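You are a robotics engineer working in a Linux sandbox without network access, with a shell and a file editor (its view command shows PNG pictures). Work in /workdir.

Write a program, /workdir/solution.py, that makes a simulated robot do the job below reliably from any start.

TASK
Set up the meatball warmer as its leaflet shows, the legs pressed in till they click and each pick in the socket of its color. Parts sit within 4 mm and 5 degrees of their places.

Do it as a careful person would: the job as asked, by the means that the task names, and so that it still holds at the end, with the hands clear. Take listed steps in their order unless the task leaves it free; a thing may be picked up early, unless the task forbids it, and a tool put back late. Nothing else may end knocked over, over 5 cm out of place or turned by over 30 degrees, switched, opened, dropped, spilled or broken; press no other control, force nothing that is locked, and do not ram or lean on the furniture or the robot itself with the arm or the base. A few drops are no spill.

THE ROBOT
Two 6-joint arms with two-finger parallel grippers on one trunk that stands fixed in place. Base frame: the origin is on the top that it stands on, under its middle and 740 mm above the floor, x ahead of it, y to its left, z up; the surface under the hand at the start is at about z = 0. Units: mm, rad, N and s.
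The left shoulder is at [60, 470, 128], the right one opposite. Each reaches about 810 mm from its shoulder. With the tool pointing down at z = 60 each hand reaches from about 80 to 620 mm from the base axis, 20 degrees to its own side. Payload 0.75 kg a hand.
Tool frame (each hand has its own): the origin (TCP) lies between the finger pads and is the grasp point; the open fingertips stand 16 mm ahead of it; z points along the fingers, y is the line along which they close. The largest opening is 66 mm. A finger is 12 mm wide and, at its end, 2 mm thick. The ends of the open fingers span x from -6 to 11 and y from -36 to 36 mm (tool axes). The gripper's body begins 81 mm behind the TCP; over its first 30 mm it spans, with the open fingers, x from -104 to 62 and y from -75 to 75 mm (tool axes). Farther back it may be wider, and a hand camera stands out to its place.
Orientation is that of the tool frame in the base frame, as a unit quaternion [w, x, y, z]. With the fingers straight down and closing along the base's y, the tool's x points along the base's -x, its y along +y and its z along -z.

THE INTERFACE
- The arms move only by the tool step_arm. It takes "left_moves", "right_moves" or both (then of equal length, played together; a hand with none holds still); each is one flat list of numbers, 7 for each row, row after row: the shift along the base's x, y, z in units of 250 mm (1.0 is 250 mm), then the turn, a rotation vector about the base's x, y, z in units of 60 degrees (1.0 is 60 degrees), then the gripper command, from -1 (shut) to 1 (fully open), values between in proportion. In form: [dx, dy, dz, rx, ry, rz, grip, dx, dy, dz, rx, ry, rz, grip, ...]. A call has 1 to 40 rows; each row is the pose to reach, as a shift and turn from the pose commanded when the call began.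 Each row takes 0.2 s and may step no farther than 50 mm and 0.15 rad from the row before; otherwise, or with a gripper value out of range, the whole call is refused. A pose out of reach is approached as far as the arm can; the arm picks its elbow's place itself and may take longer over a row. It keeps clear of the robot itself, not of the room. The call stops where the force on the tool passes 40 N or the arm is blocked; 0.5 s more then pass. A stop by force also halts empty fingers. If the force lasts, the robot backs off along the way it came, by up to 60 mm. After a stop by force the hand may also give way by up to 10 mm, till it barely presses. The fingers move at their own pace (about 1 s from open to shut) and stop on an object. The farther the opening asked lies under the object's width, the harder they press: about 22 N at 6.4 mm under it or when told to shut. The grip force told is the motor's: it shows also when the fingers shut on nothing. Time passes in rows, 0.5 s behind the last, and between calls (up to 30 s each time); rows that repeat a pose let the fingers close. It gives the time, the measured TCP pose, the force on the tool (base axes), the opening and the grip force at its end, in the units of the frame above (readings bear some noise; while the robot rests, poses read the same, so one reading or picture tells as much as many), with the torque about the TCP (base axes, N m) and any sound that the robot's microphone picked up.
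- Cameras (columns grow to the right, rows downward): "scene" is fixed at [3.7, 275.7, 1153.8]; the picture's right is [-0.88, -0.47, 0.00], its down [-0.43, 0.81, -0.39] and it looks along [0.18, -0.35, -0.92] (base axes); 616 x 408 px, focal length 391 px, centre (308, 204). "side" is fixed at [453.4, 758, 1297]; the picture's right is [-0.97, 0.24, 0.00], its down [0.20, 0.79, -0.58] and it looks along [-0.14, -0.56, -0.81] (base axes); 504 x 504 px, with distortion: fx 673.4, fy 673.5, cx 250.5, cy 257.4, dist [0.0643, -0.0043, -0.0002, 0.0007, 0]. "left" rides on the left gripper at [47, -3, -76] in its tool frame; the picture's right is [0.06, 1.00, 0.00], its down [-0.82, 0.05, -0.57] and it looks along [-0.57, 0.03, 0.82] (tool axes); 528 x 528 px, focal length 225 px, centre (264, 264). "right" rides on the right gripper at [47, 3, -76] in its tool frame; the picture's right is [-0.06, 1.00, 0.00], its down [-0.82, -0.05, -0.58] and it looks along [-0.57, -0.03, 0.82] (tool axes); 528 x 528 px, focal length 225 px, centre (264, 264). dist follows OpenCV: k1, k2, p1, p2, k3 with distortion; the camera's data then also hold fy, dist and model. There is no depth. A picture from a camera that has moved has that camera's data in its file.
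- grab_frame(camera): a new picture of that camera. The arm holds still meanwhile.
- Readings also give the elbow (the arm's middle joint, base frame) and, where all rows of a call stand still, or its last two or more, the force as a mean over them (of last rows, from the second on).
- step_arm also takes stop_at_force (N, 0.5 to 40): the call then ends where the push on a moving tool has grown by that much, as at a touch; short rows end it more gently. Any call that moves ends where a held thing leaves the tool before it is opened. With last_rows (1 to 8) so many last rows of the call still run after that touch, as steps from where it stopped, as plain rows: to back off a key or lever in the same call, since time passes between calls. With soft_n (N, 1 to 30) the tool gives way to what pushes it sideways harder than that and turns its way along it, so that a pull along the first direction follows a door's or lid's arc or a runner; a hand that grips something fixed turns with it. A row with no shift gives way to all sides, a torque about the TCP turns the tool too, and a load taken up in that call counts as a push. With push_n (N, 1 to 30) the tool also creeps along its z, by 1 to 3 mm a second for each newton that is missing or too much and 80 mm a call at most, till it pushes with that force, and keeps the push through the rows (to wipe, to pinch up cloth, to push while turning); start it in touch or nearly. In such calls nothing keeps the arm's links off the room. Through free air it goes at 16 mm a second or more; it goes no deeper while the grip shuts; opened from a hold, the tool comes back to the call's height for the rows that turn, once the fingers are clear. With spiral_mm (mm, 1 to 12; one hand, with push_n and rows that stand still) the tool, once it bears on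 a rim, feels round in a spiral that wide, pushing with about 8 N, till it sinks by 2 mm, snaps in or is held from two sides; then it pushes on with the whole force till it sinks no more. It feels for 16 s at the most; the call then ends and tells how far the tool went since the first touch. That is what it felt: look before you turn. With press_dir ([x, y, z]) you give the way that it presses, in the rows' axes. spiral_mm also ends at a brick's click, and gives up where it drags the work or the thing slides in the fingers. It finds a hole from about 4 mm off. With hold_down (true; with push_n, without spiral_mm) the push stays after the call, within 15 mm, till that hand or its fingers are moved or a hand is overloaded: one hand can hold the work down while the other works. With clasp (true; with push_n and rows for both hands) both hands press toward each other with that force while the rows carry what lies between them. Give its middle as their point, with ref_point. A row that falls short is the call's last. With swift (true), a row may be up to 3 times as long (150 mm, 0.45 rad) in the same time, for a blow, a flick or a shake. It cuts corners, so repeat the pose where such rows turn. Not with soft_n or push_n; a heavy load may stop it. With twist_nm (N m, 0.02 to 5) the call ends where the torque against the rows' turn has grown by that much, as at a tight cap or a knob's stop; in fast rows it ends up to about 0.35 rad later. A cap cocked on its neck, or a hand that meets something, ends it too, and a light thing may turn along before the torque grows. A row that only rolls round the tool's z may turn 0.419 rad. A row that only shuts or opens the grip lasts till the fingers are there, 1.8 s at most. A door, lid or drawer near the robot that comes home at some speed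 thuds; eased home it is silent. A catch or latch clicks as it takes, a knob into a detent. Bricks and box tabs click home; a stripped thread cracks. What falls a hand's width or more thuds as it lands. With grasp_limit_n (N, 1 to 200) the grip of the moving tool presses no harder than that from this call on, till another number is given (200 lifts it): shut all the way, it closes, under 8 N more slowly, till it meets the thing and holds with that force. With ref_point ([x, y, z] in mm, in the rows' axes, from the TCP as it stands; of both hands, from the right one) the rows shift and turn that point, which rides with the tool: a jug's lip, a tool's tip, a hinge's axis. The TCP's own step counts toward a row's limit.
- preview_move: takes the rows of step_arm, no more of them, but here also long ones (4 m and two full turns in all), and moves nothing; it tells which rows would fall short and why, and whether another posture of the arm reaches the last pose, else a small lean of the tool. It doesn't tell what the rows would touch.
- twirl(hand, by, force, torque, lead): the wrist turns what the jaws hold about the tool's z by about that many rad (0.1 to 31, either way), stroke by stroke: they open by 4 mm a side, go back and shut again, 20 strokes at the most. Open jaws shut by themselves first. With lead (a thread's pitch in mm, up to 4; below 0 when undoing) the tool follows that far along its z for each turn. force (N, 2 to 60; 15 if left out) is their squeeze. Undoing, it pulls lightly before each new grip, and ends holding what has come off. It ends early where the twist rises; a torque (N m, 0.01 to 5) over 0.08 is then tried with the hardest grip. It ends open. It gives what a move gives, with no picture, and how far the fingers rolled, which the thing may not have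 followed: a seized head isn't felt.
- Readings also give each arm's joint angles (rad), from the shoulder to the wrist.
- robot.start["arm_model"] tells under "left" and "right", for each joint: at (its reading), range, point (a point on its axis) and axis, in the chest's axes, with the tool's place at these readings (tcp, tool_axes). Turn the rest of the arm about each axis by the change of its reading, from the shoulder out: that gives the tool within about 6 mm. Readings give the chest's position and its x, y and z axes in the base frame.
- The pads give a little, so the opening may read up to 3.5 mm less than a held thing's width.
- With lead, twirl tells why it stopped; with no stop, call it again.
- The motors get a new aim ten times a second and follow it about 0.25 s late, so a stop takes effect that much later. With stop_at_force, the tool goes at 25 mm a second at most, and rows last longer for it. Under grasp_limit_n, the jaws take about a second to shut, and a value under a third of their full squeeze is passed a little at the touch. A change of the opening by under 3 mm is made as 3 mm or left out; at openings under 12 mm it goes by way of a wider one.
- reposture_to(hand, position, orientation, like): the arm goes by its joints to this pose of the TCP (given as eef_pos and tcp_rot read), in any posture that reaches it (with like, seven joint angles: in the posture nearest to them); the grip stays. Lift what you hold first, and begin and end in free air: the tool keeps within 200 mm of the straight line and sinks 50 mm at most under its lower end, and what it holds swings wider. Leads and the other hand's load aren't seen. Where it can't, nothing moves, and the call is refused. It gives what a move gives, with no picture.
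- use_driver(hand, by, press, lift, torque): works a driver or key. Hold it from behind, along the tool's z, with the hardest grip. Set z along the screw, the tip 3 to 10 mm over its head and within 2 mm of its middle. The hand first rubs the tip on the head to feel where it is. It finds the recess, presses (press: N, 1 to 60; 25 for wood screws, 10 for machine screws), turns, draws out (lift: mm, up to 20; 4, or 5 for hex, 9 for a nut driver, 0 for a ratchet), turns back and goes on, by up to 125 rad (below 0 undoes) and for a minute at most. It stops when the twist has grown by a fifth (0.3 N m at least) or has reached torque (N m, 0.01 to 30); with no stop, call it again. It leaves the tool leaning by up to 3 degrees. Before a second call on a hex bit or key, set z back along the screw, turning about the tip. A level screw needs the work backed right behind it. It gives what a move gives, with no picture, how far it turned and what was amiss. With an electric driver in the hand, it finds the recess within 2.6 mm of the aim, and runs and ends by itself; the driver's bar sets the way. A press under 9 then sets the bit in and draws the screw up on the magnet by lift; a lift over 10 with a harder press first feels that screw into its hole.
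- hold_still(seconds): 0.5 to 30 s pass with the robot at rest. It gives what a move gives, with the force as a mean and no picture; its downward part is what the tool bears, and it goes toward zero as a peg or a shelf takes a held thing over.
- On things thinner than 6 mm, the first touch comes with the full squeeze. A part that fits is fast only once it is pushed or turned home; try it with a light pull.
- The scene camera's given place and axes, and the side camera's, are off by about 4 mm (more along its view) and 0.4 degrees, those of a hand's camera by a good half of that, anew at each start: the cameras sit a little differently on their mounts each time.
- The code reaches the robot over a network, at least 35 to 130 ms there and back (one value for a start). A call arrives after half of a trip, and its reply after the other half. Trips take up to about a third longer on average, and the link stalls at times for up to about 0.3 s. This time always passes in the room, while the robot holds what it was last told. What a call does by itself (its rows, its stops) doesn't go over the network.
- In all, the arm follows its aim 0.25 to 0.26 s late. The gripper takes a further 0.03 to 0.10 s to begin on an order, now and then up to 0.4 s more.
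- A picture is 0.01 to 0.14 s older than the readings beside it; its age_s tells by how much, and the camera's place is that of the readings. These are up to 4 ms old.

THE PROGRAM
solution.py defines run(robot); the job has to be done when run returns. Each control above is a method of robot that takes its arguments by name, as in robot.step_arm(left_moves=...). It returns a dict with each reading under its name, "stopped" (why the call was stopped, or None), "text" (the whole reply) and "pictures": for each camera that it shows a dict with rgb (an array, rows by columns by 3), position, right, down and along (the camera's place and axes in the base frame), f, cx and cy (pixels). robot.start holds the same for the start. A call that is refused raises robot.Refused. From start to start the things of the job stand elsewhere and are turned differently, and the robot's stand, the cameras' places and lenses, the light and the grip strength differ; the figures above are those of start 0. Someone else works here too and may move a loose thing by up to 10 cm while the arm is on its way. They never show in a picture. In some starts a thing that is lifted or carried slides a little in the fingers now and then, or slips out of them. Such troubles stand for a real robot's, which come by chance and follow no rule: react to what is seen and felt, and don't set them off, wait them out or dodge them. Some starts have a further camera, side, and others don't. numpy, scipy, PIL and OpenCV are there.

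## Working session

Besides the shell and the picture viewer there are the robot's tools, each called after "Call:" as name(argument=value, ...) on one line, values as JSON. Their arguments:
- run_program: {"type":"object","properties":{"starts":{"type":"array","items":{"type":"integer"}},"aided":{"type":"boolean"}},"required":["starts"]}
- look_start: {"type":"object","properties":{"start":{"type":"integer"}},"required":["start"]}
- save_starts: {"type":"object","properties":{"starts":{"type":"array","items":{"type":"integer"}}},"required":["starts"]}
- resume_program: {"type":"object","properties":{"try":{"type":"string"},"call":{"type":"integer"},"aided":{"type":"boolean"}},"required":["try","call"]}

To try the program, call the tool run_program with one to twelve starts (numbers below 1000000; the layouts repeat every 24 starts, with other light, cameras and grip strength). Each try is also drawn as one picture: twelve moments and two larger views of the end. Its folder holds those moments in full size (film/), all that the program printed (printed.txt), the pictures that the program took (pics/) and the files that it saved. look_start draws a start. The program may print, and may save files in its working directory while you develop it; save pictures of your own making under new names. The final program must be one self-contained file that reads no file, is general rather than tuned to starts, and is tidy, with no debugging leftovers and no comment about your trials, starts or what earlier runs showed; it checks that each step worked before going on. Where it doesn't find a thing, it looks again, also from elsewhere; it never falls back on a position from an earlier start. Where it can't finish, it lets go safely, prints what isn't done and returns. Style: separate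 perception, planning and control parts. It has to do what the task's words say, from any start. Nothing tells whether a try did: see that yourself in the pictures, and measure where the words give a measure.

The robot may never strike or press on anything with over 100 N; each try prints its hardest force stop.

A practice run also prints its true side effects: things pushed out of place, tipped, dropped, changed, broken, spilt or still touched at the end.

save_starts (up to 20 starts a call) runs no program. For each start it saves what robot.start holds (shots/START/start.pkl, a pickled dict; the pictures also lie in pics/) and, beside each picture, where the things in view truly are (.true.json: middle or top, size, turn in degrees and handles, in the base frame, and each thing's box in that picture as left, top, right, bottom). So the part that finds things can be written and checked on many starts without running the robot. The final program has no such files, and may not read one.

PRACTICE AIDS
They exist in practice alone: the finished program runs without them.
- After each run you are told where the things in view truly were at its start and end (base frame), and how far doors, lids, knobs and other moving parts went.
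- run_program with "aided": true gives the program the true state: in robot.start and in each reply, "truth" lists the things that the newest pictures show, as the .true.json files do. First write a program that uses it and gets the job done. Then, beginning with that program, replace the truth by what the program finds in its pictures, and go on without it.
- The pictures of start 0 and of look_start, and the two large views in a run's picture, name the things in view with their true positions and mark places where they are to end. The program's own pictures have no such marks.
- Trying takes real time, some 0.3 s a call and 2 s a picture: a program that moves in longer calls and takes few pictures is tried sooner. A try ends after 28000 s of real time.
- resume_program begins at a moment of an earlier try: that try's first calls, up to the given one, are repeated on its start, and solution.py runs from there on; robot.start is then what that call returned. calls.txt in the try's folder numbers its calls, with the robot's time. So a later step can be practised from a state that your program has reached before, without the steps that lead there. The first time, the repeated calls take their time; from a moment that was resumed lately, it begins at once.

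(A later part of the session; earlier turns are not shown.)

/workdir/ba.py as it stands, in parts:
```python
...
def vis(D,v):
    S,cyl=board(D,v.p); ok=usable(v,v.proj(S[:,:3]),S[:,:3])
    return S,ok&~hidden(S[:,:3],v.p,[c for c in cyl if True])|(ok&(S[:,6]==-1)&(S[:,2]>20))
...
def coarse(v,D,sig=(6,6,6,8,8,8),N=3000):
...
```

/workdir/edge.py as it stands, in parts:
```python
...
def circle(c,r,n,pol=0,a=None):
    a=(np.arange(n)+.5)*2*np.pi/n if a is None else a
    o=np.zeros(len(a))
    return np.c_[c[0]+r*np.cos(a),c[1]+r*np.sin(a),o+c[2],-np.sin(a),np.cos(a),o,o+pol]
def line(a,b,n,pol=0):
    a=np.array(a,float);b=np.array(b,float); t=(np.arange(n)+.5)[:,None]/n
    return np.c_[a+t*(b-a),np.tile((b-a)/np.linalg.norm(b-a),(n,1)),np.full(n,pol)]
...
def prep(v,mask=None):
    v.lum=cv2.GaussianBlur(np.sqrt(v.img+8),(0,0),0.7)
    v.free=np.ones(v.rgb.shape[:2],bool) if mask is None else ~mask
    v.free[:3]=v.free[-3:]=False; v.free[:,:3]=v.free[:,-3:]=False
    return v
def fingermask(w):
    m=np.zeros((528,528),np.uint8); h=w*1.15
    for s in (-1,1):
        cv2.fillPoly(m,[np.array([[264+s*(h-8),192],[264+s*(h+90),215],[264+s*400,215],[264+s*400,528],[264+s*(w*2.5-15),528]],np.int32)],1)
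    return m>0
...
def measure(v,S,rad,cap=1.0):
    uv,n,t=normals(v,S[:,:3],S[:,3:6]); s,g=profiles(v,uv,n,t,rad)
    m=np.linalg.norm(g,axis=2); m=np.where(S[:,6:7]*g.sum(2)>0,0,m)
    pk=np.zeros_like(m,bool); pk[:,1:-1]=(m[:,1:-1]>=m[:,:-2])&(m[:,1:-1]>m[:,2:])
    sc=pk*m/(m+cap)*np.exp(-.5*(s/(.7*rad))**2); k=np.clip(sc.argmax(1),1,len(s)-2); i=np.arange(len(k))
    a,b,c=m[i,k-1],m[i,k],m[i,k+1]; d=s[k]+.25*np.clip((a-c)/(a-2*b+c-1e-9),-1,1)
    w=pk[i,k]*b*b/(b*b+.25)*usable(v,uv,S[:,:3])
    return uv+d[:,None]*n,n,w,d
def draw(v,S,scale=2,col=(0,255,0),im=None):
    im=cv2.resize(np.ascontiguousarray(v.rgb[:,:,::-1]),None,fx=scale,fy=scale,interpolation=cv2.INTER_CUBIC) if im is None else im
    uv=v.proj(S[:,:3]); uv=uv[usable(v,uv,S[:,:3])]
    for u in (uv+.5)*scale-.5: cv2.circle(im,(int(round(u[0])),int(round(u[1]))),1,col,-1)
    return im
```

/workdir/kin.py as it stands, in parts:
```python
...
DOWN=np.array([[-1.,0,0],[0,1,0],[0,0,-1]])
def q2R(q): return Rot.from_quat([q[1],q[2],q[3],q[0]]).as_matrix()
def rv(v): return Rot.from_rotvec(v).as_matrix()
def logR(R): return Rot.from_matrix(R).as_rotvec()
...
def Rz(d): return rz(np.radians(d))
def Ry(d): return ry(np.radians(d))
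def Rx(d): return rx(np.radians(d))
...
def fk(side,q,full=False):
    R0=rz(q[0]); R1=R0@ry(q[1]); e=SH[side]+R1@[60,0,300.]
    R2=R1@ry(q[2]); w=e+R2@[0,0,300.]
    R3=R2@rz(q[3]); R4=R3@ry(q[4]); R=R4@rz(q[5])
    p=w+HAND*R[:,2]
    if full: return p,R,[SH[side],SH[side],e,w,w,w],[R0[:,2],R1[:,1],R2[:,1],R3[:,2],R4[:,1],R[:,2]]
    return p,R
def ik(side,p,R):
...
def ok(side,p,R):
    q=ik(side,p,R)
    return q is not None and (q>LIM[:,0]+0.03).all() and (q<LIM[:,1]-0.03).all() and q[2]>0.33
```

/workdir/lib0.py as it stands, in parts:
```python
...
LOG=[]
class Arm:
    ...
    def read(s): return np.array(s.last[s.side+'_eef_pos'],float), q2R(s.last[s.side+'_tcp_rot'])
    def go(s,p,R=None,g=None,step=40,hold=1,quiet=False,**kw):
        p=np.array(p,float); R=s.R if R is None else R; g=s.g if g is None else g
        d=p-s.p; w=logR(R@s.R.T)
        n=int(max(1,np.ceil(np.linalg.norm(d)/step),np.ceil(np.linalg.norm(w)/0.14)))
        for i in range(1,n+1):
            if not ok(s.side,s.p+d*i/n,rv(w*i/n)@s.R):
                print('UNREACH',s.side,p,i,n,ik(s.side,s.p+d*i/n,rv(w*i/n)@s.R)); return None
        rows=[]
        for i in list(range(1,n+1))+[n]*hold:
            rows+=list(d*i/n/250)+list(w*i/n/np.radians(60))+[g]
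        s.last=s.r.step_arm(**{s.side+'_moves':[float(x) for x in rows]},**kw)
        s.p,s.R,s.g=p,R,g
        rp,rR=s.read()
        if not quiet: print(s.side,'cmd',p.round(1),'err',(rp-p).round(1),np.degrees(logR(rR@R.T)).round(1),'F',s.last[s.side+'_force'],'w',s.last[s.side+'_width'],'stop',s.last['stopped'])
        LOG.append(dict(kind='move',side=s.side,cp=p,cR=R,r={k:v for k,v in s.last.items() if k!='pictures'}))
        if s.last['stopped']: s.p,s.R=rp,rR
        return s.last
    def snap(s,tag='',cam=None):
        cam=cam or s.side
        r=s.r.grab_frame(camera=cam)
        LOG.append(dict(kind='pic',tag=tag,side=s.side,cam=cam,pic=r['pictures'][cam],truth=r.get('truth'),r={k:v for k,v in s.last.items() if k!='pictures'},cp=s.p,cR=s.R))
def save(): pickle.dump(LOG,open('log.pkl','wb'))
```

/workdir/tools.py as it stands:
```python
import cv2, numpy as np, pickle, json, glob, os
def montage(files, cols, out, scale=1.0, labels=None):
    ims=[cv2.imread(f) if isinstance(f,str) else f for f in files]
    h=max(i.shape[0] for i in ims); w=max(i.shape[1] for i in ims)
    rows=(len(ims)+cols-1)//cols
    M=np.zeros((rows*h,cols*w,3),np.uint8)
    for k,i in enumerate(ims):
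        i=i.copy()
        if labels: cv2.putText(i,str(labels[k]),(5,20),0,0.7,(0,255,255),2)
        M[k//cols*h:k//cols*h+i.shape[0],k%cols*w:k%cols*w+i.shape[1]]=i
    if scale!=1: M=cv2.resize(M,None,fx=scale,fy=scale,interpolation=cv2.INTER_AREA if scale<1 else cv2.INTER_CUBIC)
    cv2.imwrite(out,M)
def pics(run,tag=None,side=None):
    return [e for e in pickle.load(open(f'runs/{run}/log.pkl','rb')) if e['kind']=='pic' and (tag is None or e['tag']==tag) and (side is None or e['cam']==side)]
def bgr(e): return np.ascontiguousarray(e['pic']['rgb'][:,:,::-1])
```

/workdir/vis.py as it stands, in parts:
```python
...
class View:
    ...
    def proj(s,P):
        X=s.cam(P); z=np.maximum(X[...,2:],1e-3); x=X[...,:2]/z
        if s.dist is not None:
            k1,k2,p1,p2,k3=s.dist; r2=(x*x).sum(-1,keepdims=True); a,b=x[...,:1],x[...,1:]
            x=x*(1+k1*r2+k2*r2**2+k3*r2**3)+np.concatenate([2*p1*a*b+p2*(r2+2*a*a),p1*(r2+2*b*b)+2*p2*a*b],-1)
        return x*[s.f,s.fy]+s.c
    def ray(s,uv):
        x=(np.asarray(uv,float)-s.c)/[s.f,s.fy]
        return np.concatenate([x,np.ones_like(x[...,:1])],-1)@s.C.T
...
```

```bash
cd /workdir; cat > kfit.py <<'E'
from kin import *
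import pickle
np.set_printoptions(suppress=True,linewidth=200,precision=2)
out=pickle.load(open('tmp/poses.pkl','rb'))
def grav(side,q):
    p,R,O,A=fk(side,q,True)
    ms=[(0.8,(O[1]+O[2])/2,1),(0.9,(O[2]+O[3])/2,2),(0.9,O[3]+R@[-10,0,90],5)]
    return np.array([sum(A[j]@np.cross(c-O[j],[0,0,-9.81*m])/1000 for m,c,k in ms if k>=j) for j in range(6)])
def sk(v): return np.array([[0,-v[2],v[1]],[v[2],0,-v[0]],[-v[1],v[0],0]])
B=np.array([333,-50,0.])
for run,O in out.items():
    rows=[]; prev={}; M={'left':[],'right':[]}
    for o in O:
        side=o[3]; r=o[4]; pr=np.array(r[side+'_eef_pos']); Rr=q2R(r[side+'_tcp_rot']); q=ik(side,pr,Rr)
        pic=o[7]; C=np.array([pic['right'],pic['down'],pic['along']]).T; c=np.array(pic['position'])
        M[side].append(np.r_[Rr.T@(c-pr),np.degrees(logR(Rr.T@C))])
        p,R,Os,A=fk(side,q,True)
        J=np.array([np.r_[np.cross(A[j],c-Os[j])*np.pi/180,A[j]] for j in range(6)]).T
        y=np.r_[o[0]*.9984+B-c,np.degrees(logR(o[1]@C.T))]
        Jb=np.zeros((6,4)); Jb[:3,:3]=-np.eye(3); Jb[:3,3]=-np.cross([0,0,1],o[0])*np.pi/180; Jb[5,3]=-1
        Jc=np.block([[R,np.zeros((3,3))],[np.zeros((3,3)),R]])
        rows.append((side,y,Jb,J,Jc,grav(side,q),q-[0,.3,1.3,0,1.3,0],np.sign(q-prev.get(side,q)))); prev[side]=q
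    for s in M: print(run,s,'mount',np.mean(M[s],0),np.std(M[s],0),'raw mean',np.mean([r[1] for r in rows if r[0]==s],0),np.std([r[1] for r in rows if r[0]==s],0))
    for mode in ('','g','gs','gm','gsm'):
        A=[];Y=[];W=np.array([1,1,1,3,3,3])
        for side,y,Jb,J,Jc,g,s,m in rows:
            a=np.hstack([J,Jc,J*g*('g' in mode),J*s*('s' in mode),J*m*('m' in mode)])
            A.append(np.hstack([Jb,a*(side=='right'),a*(side=='left')])*W[:,None]); Y.append(y*W)
        A=np.vstack(A);Y=np.concatenate(Y)
        reg=np.r_[0,0,0,0,np.tile([.1]*6+[.1]*3+[1.]*3+[.3]*18,2)]
        X=np.linalg.solve(A.T@A+np.diag(reg**2),A.T@Y); r=(Y-A@X).reshape(-1,6)/W
        print(' ',mode,'board',X[:4],'rms R',r[:26].std(0),'L',r[26:].std(0))
        if mode in('gsm',''):
            for x in (X[4:34],X[34:]): print('      off',x[:6],'cam',x[6:12],*(('g',x[12:18],'s',x[18:24],'m',x[24:]) if mode else ()))
E
time python3 kfit.py
```

```text
005_start0 left mount [ 46.71  -3.34 -75.69 -28.08 -26.47  83.67] [0.4  0.26 0.22 0.07 0.06 0.06] raw mean [ 0.68  2.85 -7.   -0.39  0.28 -0.46] [1.05 0.88 0.53 0.3  0.23 0.17]
005_start0 right mount [ 47.41   3.4  -75.28 -26.86 -28.55  90.22] [0.51 0.27 0.33 0.05 0.04 0.05] raw mean [ 3.27 -0.63 -3.8  -0.69 -0.02  0.46] [1.41 1.46 0.52 0.19 0.24 0.26]
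   board [-0.41 -1.13  5.02 -0.19] rms R [0.22 0.16 0.18 0.05 0.05 0.03] L [0.34 0.23 0.32 0.07 0.08 0.04]
      off [-0.19 -0.03  0.04 -0.31  0.78 -0.46] cam [-3.   -0.1  -0.25 -0.1  -0.2   0.01]
      off [ 0.12 -0.12  0.15 -0.61 -0.15  0.93] cam [ 1.43  1.7   1.92  0.09 -0.02 -0.  ]
  g board [-0.63 -1.02  5.13 -0.19] rms R [0.22 0.16 0.17 0.05 0.05 0.03] L [0.35 0.22 0.3  0.07 0.08 0.04]
  gs board [-0.96 -1.13  5.1  -0.2 ] rms R [0.19 0.16 0.16 0.05 0.05 0.03] L [0.34 0.22 0.3  0.07 0.07 0.04]
  gm board [-0.64 -1.    5.17 -0.2 ] rms R [0.21 0.16 0.15 0.05 0.05 0.03] L [0.34 0.23 0.29 0.07 0.08 0.04]
  gsm board [-0.9  -1.18  5.12 -0.21] rms R [0.18 0.16 0.15 0.05 0.05 0.03] L [0.32 0.23 0.3  0.07 0.07 0.04]
      off [-0.37 -0.36 -0.29 -0.31  0.89 -0.4 ] cam [-3.01  0.    0.42 -0.08 -0.21  0.  ] g [ 0.    0.03  0.09 -0.09 -0.16 -0.14] s [ 0.21 -0.02  0.   -0.09 -0.13  0.01] m [-0.   -0.01  0.   -0.    0.01 -0.  ]
      off [ 0.08 -0.37  0.23 -0.61 -0.19  0.93] cam [ 1.43  1.62  2.    0.09 -0.02 -0.  ] g [ 0.    0.03 -0.   -0.12  0.28  0.05] s [-0.01 -0.08 -0.03 -0.09  0.07  0.02] m [0.02 0.   0.02 0.02 0.01 0.  ]
005_start24 left mount [ 47.49  -2.57 -75.98 -28.13 -26.41  83.65] [0.2  0.39 0.19 0.06 0.09 0.05] raw mean [-0.13 -1.93 -7.91 -0.33  0.58 -0.46] [1.54 0.71 0.72 0.24 0.29 0.18]
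005_start24 right mount [ 46.59   2.55 -75.04 -26.94 -28.57  90.21] [0.29 0.5  0.22 0.06 0.06 0.05] raw mean [ 0.57 -0.77 -4.88 -0.73  0.2   0.31] [0.95 0.64 0.32 0.08 0.25 0.26]
   board [ 0.01 -0.58  4.91 -0.09] rms R [0.23 0.2  0.17 0.06 0.05 0.07] L [0.29 0.26 0.34 0.08 0.1  0.07]
      off [-0.03  0.02  0.01 -0.31  0.8  -0.17] cam [-1.22  0.28  0.21 -0.2  -0.02 -0.02]
      off [ 0.13 -0.03  0.02 -0.7  -0.15  0.79] cam [-1.19 -1.63  3.94  0.2   0.28  0.01]
  g board [ 0.12 -0.45  4.67 -0.08] rms R [0.22 0.19 0.17 0.06 0.05 0.07] L [0.31 0.22 0.3  0.07 0.11 0.07]
  gs board [-0.11 -0.58  4.84 -0.1 ] rms R [0.21 0.19 0.18 0.05 0.05 0.07] L [0.31 0.21 0.3  0.07 0.09 0.06]
  gm board [-0.02 -0.52  4.79 -0.09] rms R [0.21 0.19 0.17 0.05 0.05 0.07] L [0.3  0.22 0.3  0.06 0.1  0.07]
  gsm board [-0.04 -0.62  4.8  -0.11] rms R [0.21 0.19 0.18 0.05 0.05 0.06] L [0.3  0.22 0.29 0.06 0.09 0.06]
      off [-0.12  0.22 -0.26 -0.3   0.88 -0.16] cam [-1.18  0.33  0.62 -0.19 -0.01 -0.01] g [ 0.   -0.03  0.07 -0.23 -0.27  0.14] s [ 0.09  0.17  0.03 -0.17 -0.09 -0.02] m [ 0.   -0.01 -0.02 -0.02 -0.02 -0.02]
      off [ 0.09  0.24 -0.97 -0.68 -0.18  0.8 ] cam [-1.16 -1.67  3.92  0.22  0.28  0.01] g [ 0.   -0.03  0.25 -0.51  0.15 -0.34] s [-0.04  0.21  0.01 -0.35 -0.01  0.02] m [ 0.01  0.01  0.02  0.    0.05 -0.01]
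005_start48 left mount [ 46.38  -2.86 -75.64 -28.1  -26.43  83.65] [0.24 0.47 0.3  0.07 0.05 0.05] raw mean [-1.67  2.94 -2.27 -0.52  0.4  -0.36] [1.5  0.71 0.75 0.27 0.21 0.16]
005_start48 right mount [ 47.77   2.97 -75.45 -26.88 -28.58  90.22] [0.25 0.53 0.23 0.08 0.06 0.09] raw mean [ 1.31 -3.12 -5.74 -0.81  0.03  0.62] [1.33 0.83 0.69 0.15 0.19 0.26]
   board [-0.35 -1.94  5.09 -0.25] rms R [0.28 0.3  0.18 0.09 0.08 0.04] L [0.41 0.27 0.44 0.08 0.12 0.05]
      off [-0.18 -0.05  0.07 -0.33  0.77 -0.56] cam [ 1.97 -1.59  0.04 -0.09 -0.02  0.02]
      off [ 0.04 -0.01  0.02 -0.68 -0.1   0.74] cam [ 1.32 -0.11 -3.41  0.19 -0.09  0.04]
  g board [-0.5  -1.7   5.26 -0.23] rms R [0.27 0.31 0.18 0.09 0.07 0.04] L [0.41 0.22 0.43 0.07 0.12 0.05]
  gs board [-0.39 -1.68  4.9  -0.24] rms R [0.27 0.31 0.18 0.08 0.08 0.04] L [0.41 0.21 0.42 0.07 0.12 0.05]
  gm board [-0.55 -1.71  5.17 -0.24] rms R [0.27 0.3  0.18 0.09 0.07 0.04] L [0.39 0.23 0.43 0.07 0.12 0.06]
  gsm board [-0.3  -1.72  4.87 -0.25] rms R [0.26 0.3  0.18 0.08 0.08 0.04] L [0.39 0.23 0.42 0.07 0.11 0.06]
      off [-0.21 -0.08 -0.12 -0.33  0.82 -0.54] cam [ 1.91 -1.57  0.37 -0.09 -0.03  0.01] g [ 0.    0.01  0.03  0.08 -0.    0.12] s [ 0.04  0.03  0.13  0.02  0.09 -0.02] m [ 0.01 -0.   -0.01  0.   -0.01  0.02]
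      off [ 0.    0.17 -0.74 -0.68 -0.14  0.78] cam [ 1.41 -0.16 -3.35  0.19 -0.11  0.03] g [ 0.   -0.03  0.2  -0.14  0.2  -0.1 ] s [-0.06  0.27  0.05 -0.11  0.12  0.02] m [0.02 0.01 0.01 0.02 0.01 0.01]
real	0m0.655s
user	0m0.739s
sys	0m0.068s
```

```bash
cd /workdir
sed -i "s/        if s.last\['stopped'\]: s.p,s.R=rp,rR/        if s.last['stopped'] or 'out of reach' in s.last['text']: s.p,s.R=rp,rR/; s/quiet=False/quiet=True/" lib0.py
cat kin.py lib0.py > solution.py; cat >> solution.py <<'E'
def run(robot):
    L=Arm(robot,'left'); Rr=Arm(robot,'right')
    rng=np.random.default_rng(1)
    def view(A,t,h,yaw,pitch,roll=0,tag=''):
        R=Rz(yaw)@Ry(-pitch)@Rx(roll)@DOWN
        d=R@np.array([-0.2,0,0.98])
        cam=np.array(t)-d*h
        p=cam-R@[47,0,-76]
        if p[2]<90: p[2]=90
        if not ok(A.side,p,R) or abs(ik(A.side,p,R)[0])>1.25 or ik(A.side,p,R)[2]<0.6: return False
        if A.go(p,R) is None: return False
        A.snap(tag); return True
    try:
        L.go([330,330,230],DOWN)
        for A,sg in ((Rr,1),(L,-1)):
            A.go([330,-sg*330,200],DOWN)
            A.go([330,-sg*100,200],DOWN)
            n=0
            while n<10:
                n+=view(A,[335+rng.uniform(-30,30),-50-sg*rng.uniform(-20,30),15],rng.uniform(170,290),sg*rng.uniform(-30,110),rng.uniform(-5,45),rng.uniform(-15,15),'board')
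            A.go([330,-sg*100,200],DOWN)
            for p,R in (([330,-sg*20,110],Rz(sg*30)@DOWN),([330,-sg*200,130],Rz(sg*90)@Ry(-55)@DOWN))[:2 if sg==1 else 1]:
                A.go(p,R); q0=ik(A.side,A.p,A.R); LOG.append(dict(kind='mark',tag='sweep'))
                for k in list(range(0,7))+list(range(6,-7,-1))+list(range(-6,3))+[2,2]:
                    A.go(*fk(A.side,q0+np.radians(0.3*k)*np.array([1,1,-1,1,1,1])),hold=0)
                LOG.append(dict(kind='mark',tag='end'))
            A.go([330,-sg*300,200],DOWN)
            A.go([330,-sg*300,200],Ry(25)@DOWN)
            for g in (0.5,0,-0.6,-1,1):
                A.go(A.p,g=g,hold=4); A.snap('fing')
            A.go([330,-sg*420,230],DOWN)
    finally: save()
E
```

```text
(no output)
```

Call:
run_program(starts=[1,3,8])

```text
start 1: the program ran to its end; ended at 173 s after 169 calls; force stops 0; side effects: none; picture: runs/006_start1/film.png
truly, at the start (base frame, mm): candle cup middle [215.0, -489.0, 14.0], turned 105.0 degrees; tea light middle [384.0, -440.0, 21.0], turned 90.0 degrees; candle cup middle [309.0, -440.0, 17.0], turned 90.0 degrees; tea light middle [456.0, -440.0, 21.0], turned 90.0 degrees; pot ring middle [233.0, 342.0, 15.0], turned -82.0 degrees; small pot middle [402.0, 338.0, 45.0], turned -82.0 degrees; pot lid middle [298.0, 222.0, 31.0], turned 98.0 degrees; green pick middle [274.0, -323.0, 16.0], turned -103.0 degrees; white pick middle [314.0, -323.0, 16.0], turned -103.0 degrees; red pick middle [354.0, -323.0, 16.0], turned -103.0 degrees; orange pick middle [394.0, -323.0, 16.0], turned -103.0 degrees; blue pick middle [434.0, -323.0, 16.0], turned -103.0 degrees; yellow pick middle [474.0, -323.0, 16.0], turned -103.0 degrees; leg middle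 [219.0, -255.0, 46.0], turned 90.0 degrees; leg middle [219.0, -310.0, 46.0], turned 90.0 degrees; leg middle [219.0, -365.0, 46.0], turned 90.0 degrees
truly, at the end (base frame, mm): candle cup middle [215.0, -489.0, 14.0], turned 105.0 degrees; tea light middle [384.0, -440.0, 21.0], turned 90.0 degrees; candle cup middle [309.0, -440.0, 17.0], turned 90.0 degrees; tea light middle [456.0, -440.0, 21.0], turned 90.0 degrees; pot ring middle [233.0, 342.0, 15.0], turned -82.0 degrees; small pot middle [402.0, 338.0, 45.0], turned -82.0 degrees; pot lid middle [298.0, 222.0, 31.0], turned 98.0 degrees; green pick middle [274.0, -323.0, 16.0], turned -103.0 degrees; white pick middle [314.0, -323.0, 16.0], turned -103.0 degrees; red pick middle [354.0, -323.0, 16.0], turned -103.0 degrees; orange pick middle [394.0, -323.0, 16.0], turned -103.0 degrees; blue pick middle [434.0, -323.0, 16.0], turned -103.0 degrees; yellow pick middle [474.0, -323.0, 16.0], turned -103.0 degrees; leg middle [219.0, -255.0, 46.0], turned 90.0 degrees; leg middle [219.0, -310.0, 46.0], turned 90.0 degrees; leg middle [219.0, -365.0, 46.0], turned 90.0 degrees

start 3: the program ran to its end; ended at 171 s after 169 calls; force stops 0; side effects: none; picture: runs/006_start3/film.png
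truly, at the start (base frame, mm): candle cup middle [150.0, -305.0, 13.0], turned -107.0 degrees; tea light middle [373.0, -434.0, 21.0], turned 93.0 degrees; candle cup middle [298.0, -438.0, 17.0], turned 93.0 degrees; tea light middle [460.0, -455.0, 21.0], turned 61.0 degrees; pot ring middle [233.0, 402.0, 12.0], turned -19.0 degrees; small pot middle [411.0, 291.0, 45.0], turned -88.0 degrees; pot lid middle [295.0, 186.0, 31.0], turned 92.0 degrees; green pick middle [257.0, -322.0, 16.0], turned -101.0 degrees; white pick middle [297.0, -320.0, 16.0], turned -101.0 degrees; red pick middle [337.0, -318.0, 16.0], turned -101.0 degrees; orange pick middle [377.0, -316.0, 16.0], turned -101.0 degrees; blue pick middle [417.0, -314.0, 16.0], turned -101.0 degrees; yellow pick middle [457.0, -312.0, 16.0], turned -101.0 degrees; leg middle [199.0, -257.0, 46.0], turned 93.0 degrees; leg middle [202.0, -312.0, 46.0], turned 93.0 degrees; leg middle [204.0, -367.0, 46.0], turned 93.0 degrees
truly, at the end (base frame, mm): candle cup middle [150.0, -305.0, 13.0], turned -107.0 degrees; tea light middle [373.0, -434.0, 21.0], turned 93.0 degrees; candle cup middle [298.0, -438.0, 17.0], turned 93.0 degrees; tea light middle [460.0, -455.0, 21.0], turned 61.0 degrees; pot ring middle [233.0, 402.0, 12.0], turned -19.0 degrees; small pot middle [411.0, 291.0, 45.0], turned -88.0 degrees; pot lid middle [295.0, 186.0, 31.0], turned 92.0 degrees; green pick middle [257.0, -322.0, 16.0], turned -101.0 degrees; white pick middle [297.0, -320.0, 16.0], turned -101.0 degrees; red pick middle [337.0, -318.0, 16.0], turned -101.0 degrees; orange pick middle [377.0, -316.0, 16.0], turned -101.0 degrees; blue pick middle [417.0, -314.0, 16.0], turned -101.0 degrees; yellow pick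 middle [457.0, -312.0, 16.0], turned -101.0 degrees; leg middle [199.0, -257.0, 46.0], turned 93.0 degrees; leg middle [202.0, -312.0, 46.0], turned 93.0 degrees; leg middle [204.0, -367.0, 46.0], turned 93.0 degrees

start 8: the program ran to its end; ended at 173 s after 169 calls; force stops 0; side effects: none; picture: runs/006_start8/film.png
truly, at the start (base frame, mm): candle cup middle [144.0, -249.0, 7.0], turned 62.0 degrees; tea light middle [374.0, -423.0, 21.0], turned 163.0 degrees; candle cup middle [303.0, -405.0, 17.0], turned 91.0 degrees; tea light middle [479.0, -422.0, 21.0], turned -116.0 degrees; pot ring middle [250.0, 434.0, 15.0], turned -20.0 degrees; small pot middle [419.0, 351.0, 45.0], turned -93.0 degrees; pot lid middle [295.0, 257.0, 31.0], turned 87.0 degrees; green pick middle [265.0, -288.0, 16.0], turned -99.0 degrees; white pick middle [305.0, -287.0, 16.0], turned -99.0 degrees; red pick middle [345.0, -286.0, 16.0], turned -99.0 degrees; orange pick middle [385.0, -285.0, 16.0], turned -99.0 degrees; blue pick middle [425.0, -284.0, 16.0], turned -99.0 degrees; yellow pick middle [465.0, -283.0, 16.0], turned -99.0 degrees; leg middle [209.0, -222.0, 46.0], turned 91.0 degrees; leg middle [210.0, -277.0, 46.0], turned 91.0 degrees; leg middle [212.0, -332.0, 46.0], turned 91.0 degrees
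truly, at the end (base frame, mm): candle cup middle [144.0, -249.0, 7.0], turned 62.0 degrees; tea light middle [374.0, -423.0, 21.0], turned 163.0 degrees; candle cup middle [303.0, -405.0, 17.0], turned 91.0 degrees; tea light middle [479.0, -422.0, 21.0], turned -116.0 degrees; pot ring middle [250.0, 434.0, 15.0], turned -20.0 degrees; small pot middle [419.0, 351.0, 45.0], turned -93.0 degrees; pot lid middle [295.0, 257.0, 31.0], turned 87.0 degrees; green pick middle [265.0, -288.0, 16.0], turned -99.0 degrees; white pick middle [305.0, -287.0, 16.0], turned -99.0 degrees; red pick middle [345.0, -286.0, 16.0], turned -99.0 degrees; orange pick middle [385.0, -285.0, 16.0], turned -99.0 degrees; blue pick middle [425.0, -284.0, 16.0], turned -99.0 degrees; yellow pick middle [465.0, -283.0, 16.0], turned -99.0 degrees; leg middle [209.0, -222.0, 46.0], turned 91.0 degrees; leg middle [210.0, -277.0, 46.0], turned 91.0 degrees; leg middle [212.0, -332.0, 46.0], turned 91.0 degrees
```

```bash
cd /workdir; cat > plot.py <<'E'
import cv2,numpy as np
def plot(series,w=320,h=220,title=''):
    im=np.full((h,w,3),255,np.uint8); A=np.vstack([np.c_[x,y] for x,y in series]); lo,hi=A.min(0),A.max(0); hi=hi+(hi==lo)
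    f=lambda P:(np.c_[(P[:,0]-lo[0])/(hi[0]-lo[0])*(w-50)+40,h-15-(P[:,1]-lo[1])/(hi[1]-lo[1])*(h-35)]).astype(np.int32)
    cols=[(255,0,0),(0,0,255),(0,150,0),(0,150,200),(150,0,150),(0,0,0)]
    if lo[1]<0<hi[1]: cv2.polylines(im,[f(np.array([[lo[0],0],[hi[0],0]]))],False,(200,200,200))
    for k,(x,y) in enumerate(series):
        P=f(np.c_[x,y]); cv2.polylines(im,[P],False,cols[k%6],1,cv2.LINE_AA)
        for p in P: cv2.circle(im,tuple(int(a) for a in p),1,cols[k%6],-1)
    for t,p in ((f'{hi[1]:.1f}',(0,25)),(f'{lo[1]:.1f}',(0,h-15)),(f'{lo[0]:.1f}',(40,h-2)),(f'{hi[0]:.1f}',(w-40,h-2)),(title,(60,12))): cv2.putText(im,t,p,0,.4,(0,0,0))
    return im
E
python3 -c "
from kin import *
from tools import *
from plot import *
S=[[],[],[]]
for run in ('006_start1','006_start3','006_start8'):
    L=pickle.load(open(f'runs/{run}/log.pkl','rb')); k=-1; cur=None
    for e in L:
        if e['kind']=='mark':
            if e['tag']=='sweep': k+=1; cur=[]
            else: S[k].append(np.degrees(cur)); cur=None
        elif cur is not None:
            s=e['side']; r=e['r']; cur.append(np.r_[ik(s,e['cp'],e['cR']),ik(s,np.array(r[s+'_eef_pos']),q2R(r[s+'_tcp_rot']))])
montage([plot([(c[:,j]-c[0,j],c[:,6+j]-c[0,j]) for c in S[k]],title=f'pose{k} j{j}',w=280) for k in range(3) for j in range(6)],6,'tmp/m.png')
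"
cat > ba3.py <<'E'
from ba import *
D=pickle.load(open('tmp/D.pkl','rb')); out={}
for run in ('006_start1','006_start3','006_start8'):
    out[run]=[]
    for e in pics(run,'board'):
        v=prep(View(e['pic']),fingermask(66)); v.p=v.p-{'1':[333,-50,5],'3':[325,-45,5],'8':[330,-10,5]}[run[-1]]; v,q=coarse(v,D,(10,10,8,14,14,14),6000)
        out[run].append((v.p,v.C,q,e['side'],e['r'],e['cp'],e['cR'],{k:x for k,x in e['pic'].items() if k!='rgb'}))
    print([round(float(o[2]),2) for o in out[run]])
pickle.dump(out,open('tmp/poses2.pkl','wb'))
E
python3 ba3.py; sed -e "s/poses.pkl/poses2.pkl/; s/:26\]/:10]/; s/26:\]/10:]/; s/for mode in ('','g','gs','gm','gsm')/for mode in ('',)/; s/for o in O:/for o in [o for o in O if o[2]>.5]:/" kfit.py > kfit2.py; python3 kfit2.py
```

```text
[0.84, 0.86, 0.85, 0.86, 0.81, 0.85, 0.85, 0.73, 0.75, 0.83, 0.79, 0.87, 0.85, 0.86, 0.79, 0.84, 0.73, 0.83, 0.68, 0.79]
[0.85, 0.88, 0.89, 0.88, 0.84, 0.88, 0.89, 0.75, 0.78, 0.86, 0.81, 0.88, 0.86, 0.85, 0.82, 0.83, 0.75, 0.85, 0.66, 0.8]
[0.79, 0.84, 0.84, 0.84, 0.79, 0.83, 0.82, 0.68, 0.71, 0.84, 0.84, 0.86, 0.88, 0.85, 0.86, 0.81, 0.76, 0.83, 0.67, 0.83]
006_start1 left mount [ 47.51  -2.18 -76.09 -28.13 -26.48  83.5 ] [0.29 0.36 0.17 0.05 0.04 0.1 ] raw mean [-0.88  4.06 -4.2  -0.72  1.42 -0.83] [1.07 0.68 1.02 0.73 0.4  0.56]
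006_start1 right mount [ 46.87   1.73 -75.09 -26.84 -28.43  90.12] [0.71 0.31 0.22 0.04 0.09 0.06] raw mean [-4.62  4.79 -6.53  1.62 -1.6  -0.13] [0.69 1.16 1.28 0.57 0.27 0.53]
   board [6.22 1.   4.   0.58] rms R [0.36 0.17 0.1  0.05 0.06 0.06] L [0.23 0.2  0.23 0.07 0.05 0.02]
      off [ 0.47 -0.25  0.33 -0.27 -2.55 -0.25] cam [-1.24 -1.84  2.61 -0.23  0.06  0.  ]
      off [ 1.4   0.02 -0.21 -2.63  0.23  2.46] cam [ 2.65 -1.64  0.11  0.09 -0.23  0.03]
006_start3 left mount [ 46.31  -2.32 -75.54 -28.02 -26.4   83.63] [0.14 0.3  0.27 0.07 0.06 0.06] raw mean [-15.12  -7.56  -5.06  -2.83  -1.01   1.55] [2.29 1.88 0.68 0.74 0.76 1.06]
006_start3 right mount [ 48.     2.77 -75.37 -26.91 -28.5   90.23] [0.23 0.57 0.38 0.06 0.05 0.06] raw mean [ 3.85 -4.59 -2.82  0.41  2.1   0.08] [0.5  1.04 0.91 0.61 0.29 0.35]
   board [ 3.74 -4.33  4.69 -1.09] rms R [0.3  0.17 0.2  0.05 0.08 0.04] L [0.16 0.27 0.28 0.04 0.03 0.04]
      off [-1.86 -0.19  0.04  2.14  1.43 -1.12] cam [ 0.31 -0.58 -0.3  -0.08 -0.07 -0.  ]
      off [-1.38  0.37 -0.11  0.89 -3.11 -2.63] cam [ 2.52 -0.91 -2.82  0.11 -0.19 -0.02]
006_start8 left mount [ 47.64  -2.82 -76.17 -28.1  -26.36  83.61] [0.2  0.4  0.26 0.07 0.03 0.04] raw mean [-11.5  -55.98   0.02  -6.75   3.28   4.72] [2.32 0.67 1.55 0.51 1.07 1.08]
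006_start8 right mount [ 46.48   2.25 -74.8  -26.9  -28.51  90.14] [0.3  0.57 0.33 0.07 0.1  0.09] raw mean [ -6.48 -49.32  -2.63  -1.62  -0.76  -2.07] [0.83 2.97 1.05 0.53 0.77 0.53]
   board [10.39 43.35  3.71 -0.73] rms R [0.31 0.36 0.39 0.07 0.08 0.06] L [0.35 0.23 0.31 0.09 0.06 0.1 ]
      off [-0.37  0.48 -0.18 -2.25  0.19  3.02] cam [ 2.69  1.77 -4.62  0.25 -0.08  0.03]
      off [ 0.63 -0.21 -0.04 -4.32 -4.49 -3.36] cam [-0.92  1.92 -0.94  0.23  0.09 -0.06]
```

View /workdir/tmp/m.png

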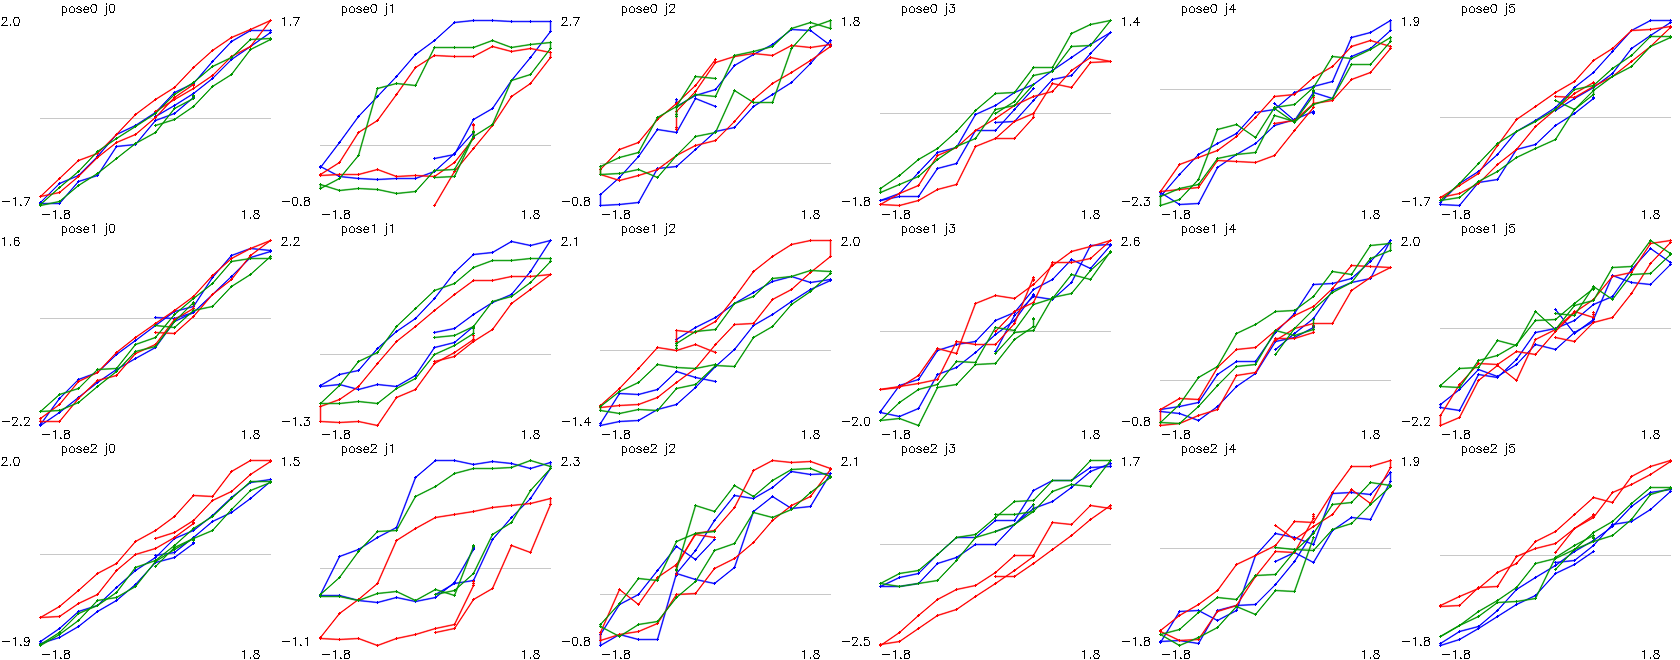

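```bash
cd /workdir
python3 -c "
from tools import *
F=pics('006_start1','fing','right')
ims=[(255*(bgr(F[k])/255.)**.6).astype(np.uint8) for k in (4,1)]
montage([i[170:480,60:470] for i in ims],2,'tmp/m.png',scale=2.4)
"
```

```text
(no output)
```

View /workdir/tmp/m.png

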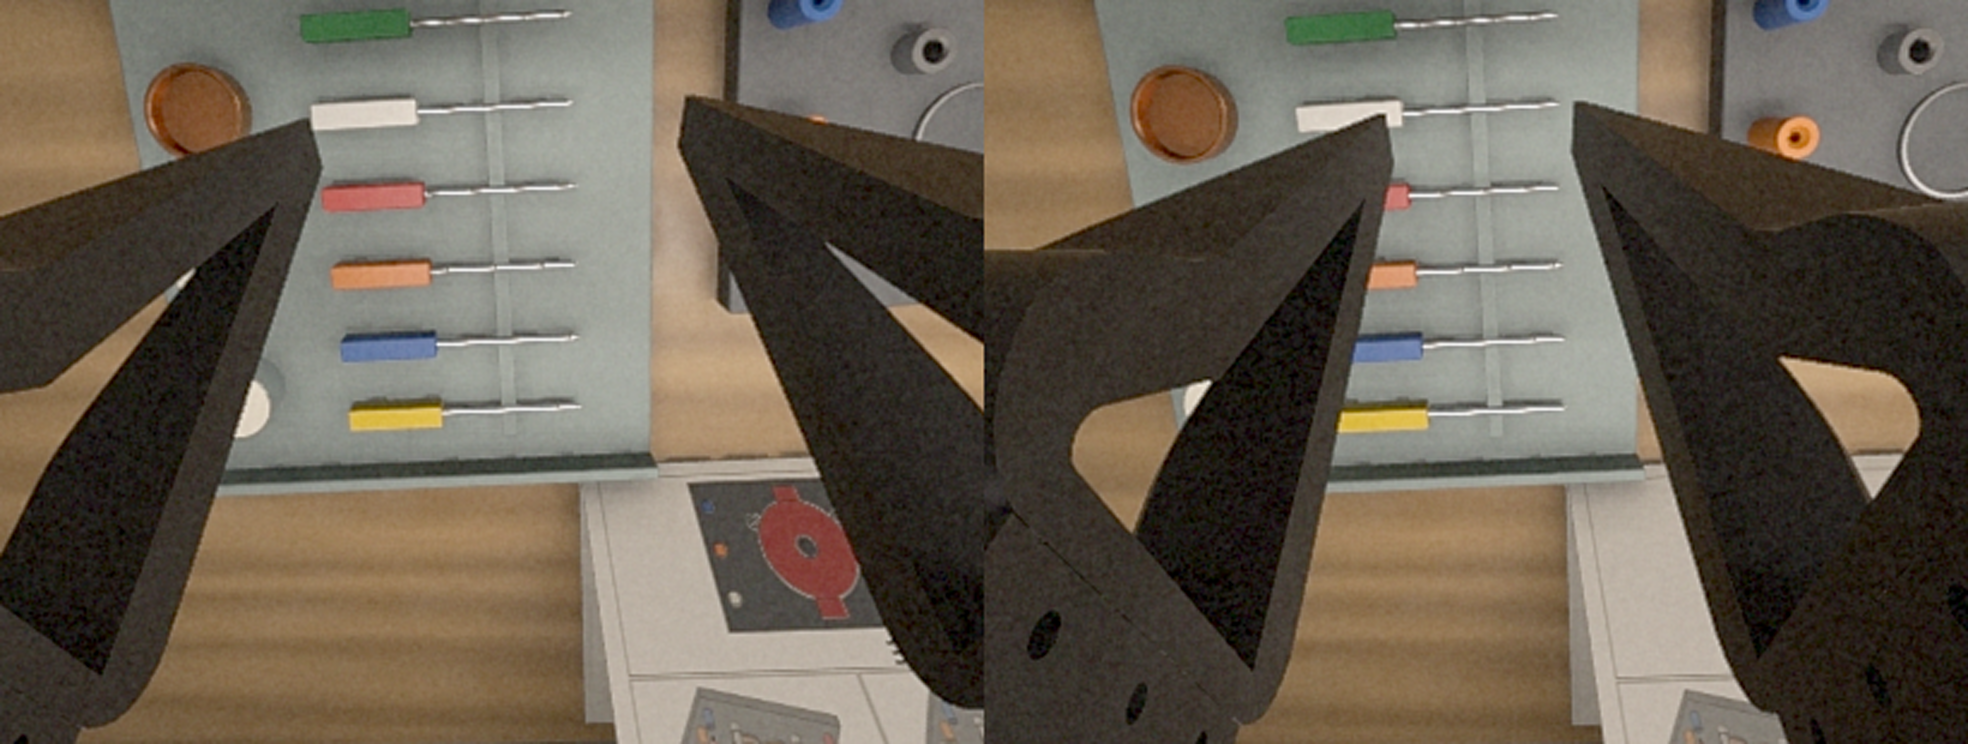

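```bash
cd /workdir; cat > fing.py <<'E'
from edge import *
from tools import *
np.set_printoptions(suppress=True,linewidth=200,precision=2)
SHIFT={('005_start0','right'):[-3,-.1,-.25],('005_start0','left'):[1.43,1.7,1.92],('005_start24','right'):[-1.22,.28,.21],('005_start24','left'):[-1.19,-1.63,3.94],('005_start48','right'):[1.97,-1.59,.04],('005_start48','left'):[1.32,-.11,-3.41],
('006_start1','right'):[-1.24,-1.84,2.61],('006_start1','left'):[2.65,-1.64,.11],('006_start3','right'):[.31,-.58,-.3],('006_start3','left'):[2.52,-.91,-2.82],('006_start8','right'):[2.69,1.77,-4.62],('006_start8','left'):[-.92,1.92,-.94]}
G={}
for (run,side),sh in SHIFT.items():
    M=[]
    for e in pics(run,'board',side):
        Rr=q2R(e['r'][side+'_tcp_rot']); v=View(e['pic']); M.append(np.r_[Rr.T@(v.p-e['r'][side+'_eef_pos']),logR(Rr.T@v.C)])
    M=np.mean(M,0)
    G[run,side]=[(prep(View(e['pic'],M[:3]+sh,rv(M[3:]))),e['r'][side+'_width']) for e in pics(run,'fing',side)+pics(run,'board',side)[:3] if e['r'][side+'_width']>8]
v,w=G['006_start1','right'][3]
def onplane(v,uv,y): d=v.ray(uv); return v.p+d*(y-v.p[1])/d[1]
print(w,[onplane(v,u,-w/2) for u in ([193.5,239.5],[128.5,436.5],[189,219])],[onplane(v,u,w/2) for u in ([342.5,230],[345,210.5])])
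X=np.r_[onplane(v,[189,219],-w/2-1)*[1,0,1]+[0,1,0],onplane(v,[193.5,239.5],-w/2)*[1,0,1],onplane(v,[128.5,436.5],-w/2)*[1,0,1],onplane(v,[100,248],-w/2-12)*[1,0,1]+[0,12,0]]
def model(X,w):
    S=[]
    for s in (-1,1):
        A,D,E,B=(X.reshape(4,3)+[0,w/2,0])*[1,s,1]; C=A*[1,0,1]+[0,D[1],0]
        S+=[line(D+(E-D)*.05,D+(E-D)*.9,24),line(A+(B-A)*.08,B,20),line(C+(D-C)*.15,D+(C-D)*.15,6)]
    return np.vstack(S)
keys=list(G); T=np.zeros((len(keys),3)); print(X.reshape(4,3))
for rad in (10,8,5,3,2,2):
    obs=[(k,v,w,measure(v,model(X,w)+np.r_[-T[k],0,0,0,0],rad)) for k in range(len(keys)) for v,w in G[keys[k]]]
    X0=X.copy()
    def f(Z):
        T=Z[12:].reshape(-1,3)
        return np.concatenate([np.sqrt(m[2])*((v.proj(model(Z[:12],w)[:,:3]-T[k])-m[0])*m[1]).sum(1) for k,v,w,m in obs]+[T.mean(0)*300,(Z[:12]-X0)*.5])
    r=least_squares(f,np.r_[X,T.ravel()],loss='cauchy',f_scale=rad/4,max_nfev=8); X=r.x[:12]; T=r.x[12:].reshape(-1,3); print(rad,np.median(abs(r.fun)).round(3),X)
print(T, T.std(0))
montage([draw(v,model(X,w)+np.r_[-T[k],0,0,0,0],2)[360:900,150:900] for k in (6,11) for v,w in G[keys[k]][1:4:2]],2,'tmp/m.png')
E
time python3 fing.py
```

```text
66.0 [array([  0.23, -33.  ,  12.95]), array([-11.76, -33.  , -53.92]), array([  9.25, -33.  ,  14.04])] [array([-2.47, 33.  , 19.77]), array([ 6.53, 33.  , 20.49])]
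[[  8.15   1.    16.67]
 [  0.23  -0.    12.95]
 [-11.76  -0.   -53.92]
 [ 17.44  12.   -21.48]]
10 0.23 [  9.09   1.29  16.66  -0.92   0.14  15.99 -23.84   6.16 -52.    16.87  16.04 -20.13]
8 0.168 [ 10.98   1.4   16.86   1.02   0.    17.01 -24.17   6.97 -52.26  18.14  17.81 -19.56]
5 0.159 [ 10.74   1.44  16.07   0.79   0.    16.21 -24.19   6.93 -52.26  17.72  17.72 -19.68]
3 0.158 [ 10.74   1.45  16.06   0.79   0.01  16.21 -24.19   6.93 -52.26  17.71  17.72 -19.68]
2 0.155 [ 10.74   1.45  16.06   0.79   0.01  16.21 -24.18   6.93 -52.26  17.71  17.72 -19.68]
2 0.155 [ 10.74   1.47  16.05   0.79   0.01  16.19 -24.19   6.93 -52.26  17.69  17.75 -19.67]
[[ 1.63 -0.61 -0.42]
 [ 2.67  0.39  0.05]
 [ 2.76  0.28 -0.33]
 [ 2.18 -0.32  0.95]
 [ 1.54 -0.01  0.43]
 [ 2.9  -0.19  0.85]
 [ 2.36  1.14 -0.71]
 [ 1.67 -0.62  0.05]
 [ 1.3  -0.08 -0.72]
 [ 2.7  -0.67 -0.19]
 [ 2.9   0.13 -0.72]
 [ 1.34 -0.47  0.76]] [0.6 0.5 0.6]
real	0m33.754s
user	0m34.294s
sys	0m1.708s
```

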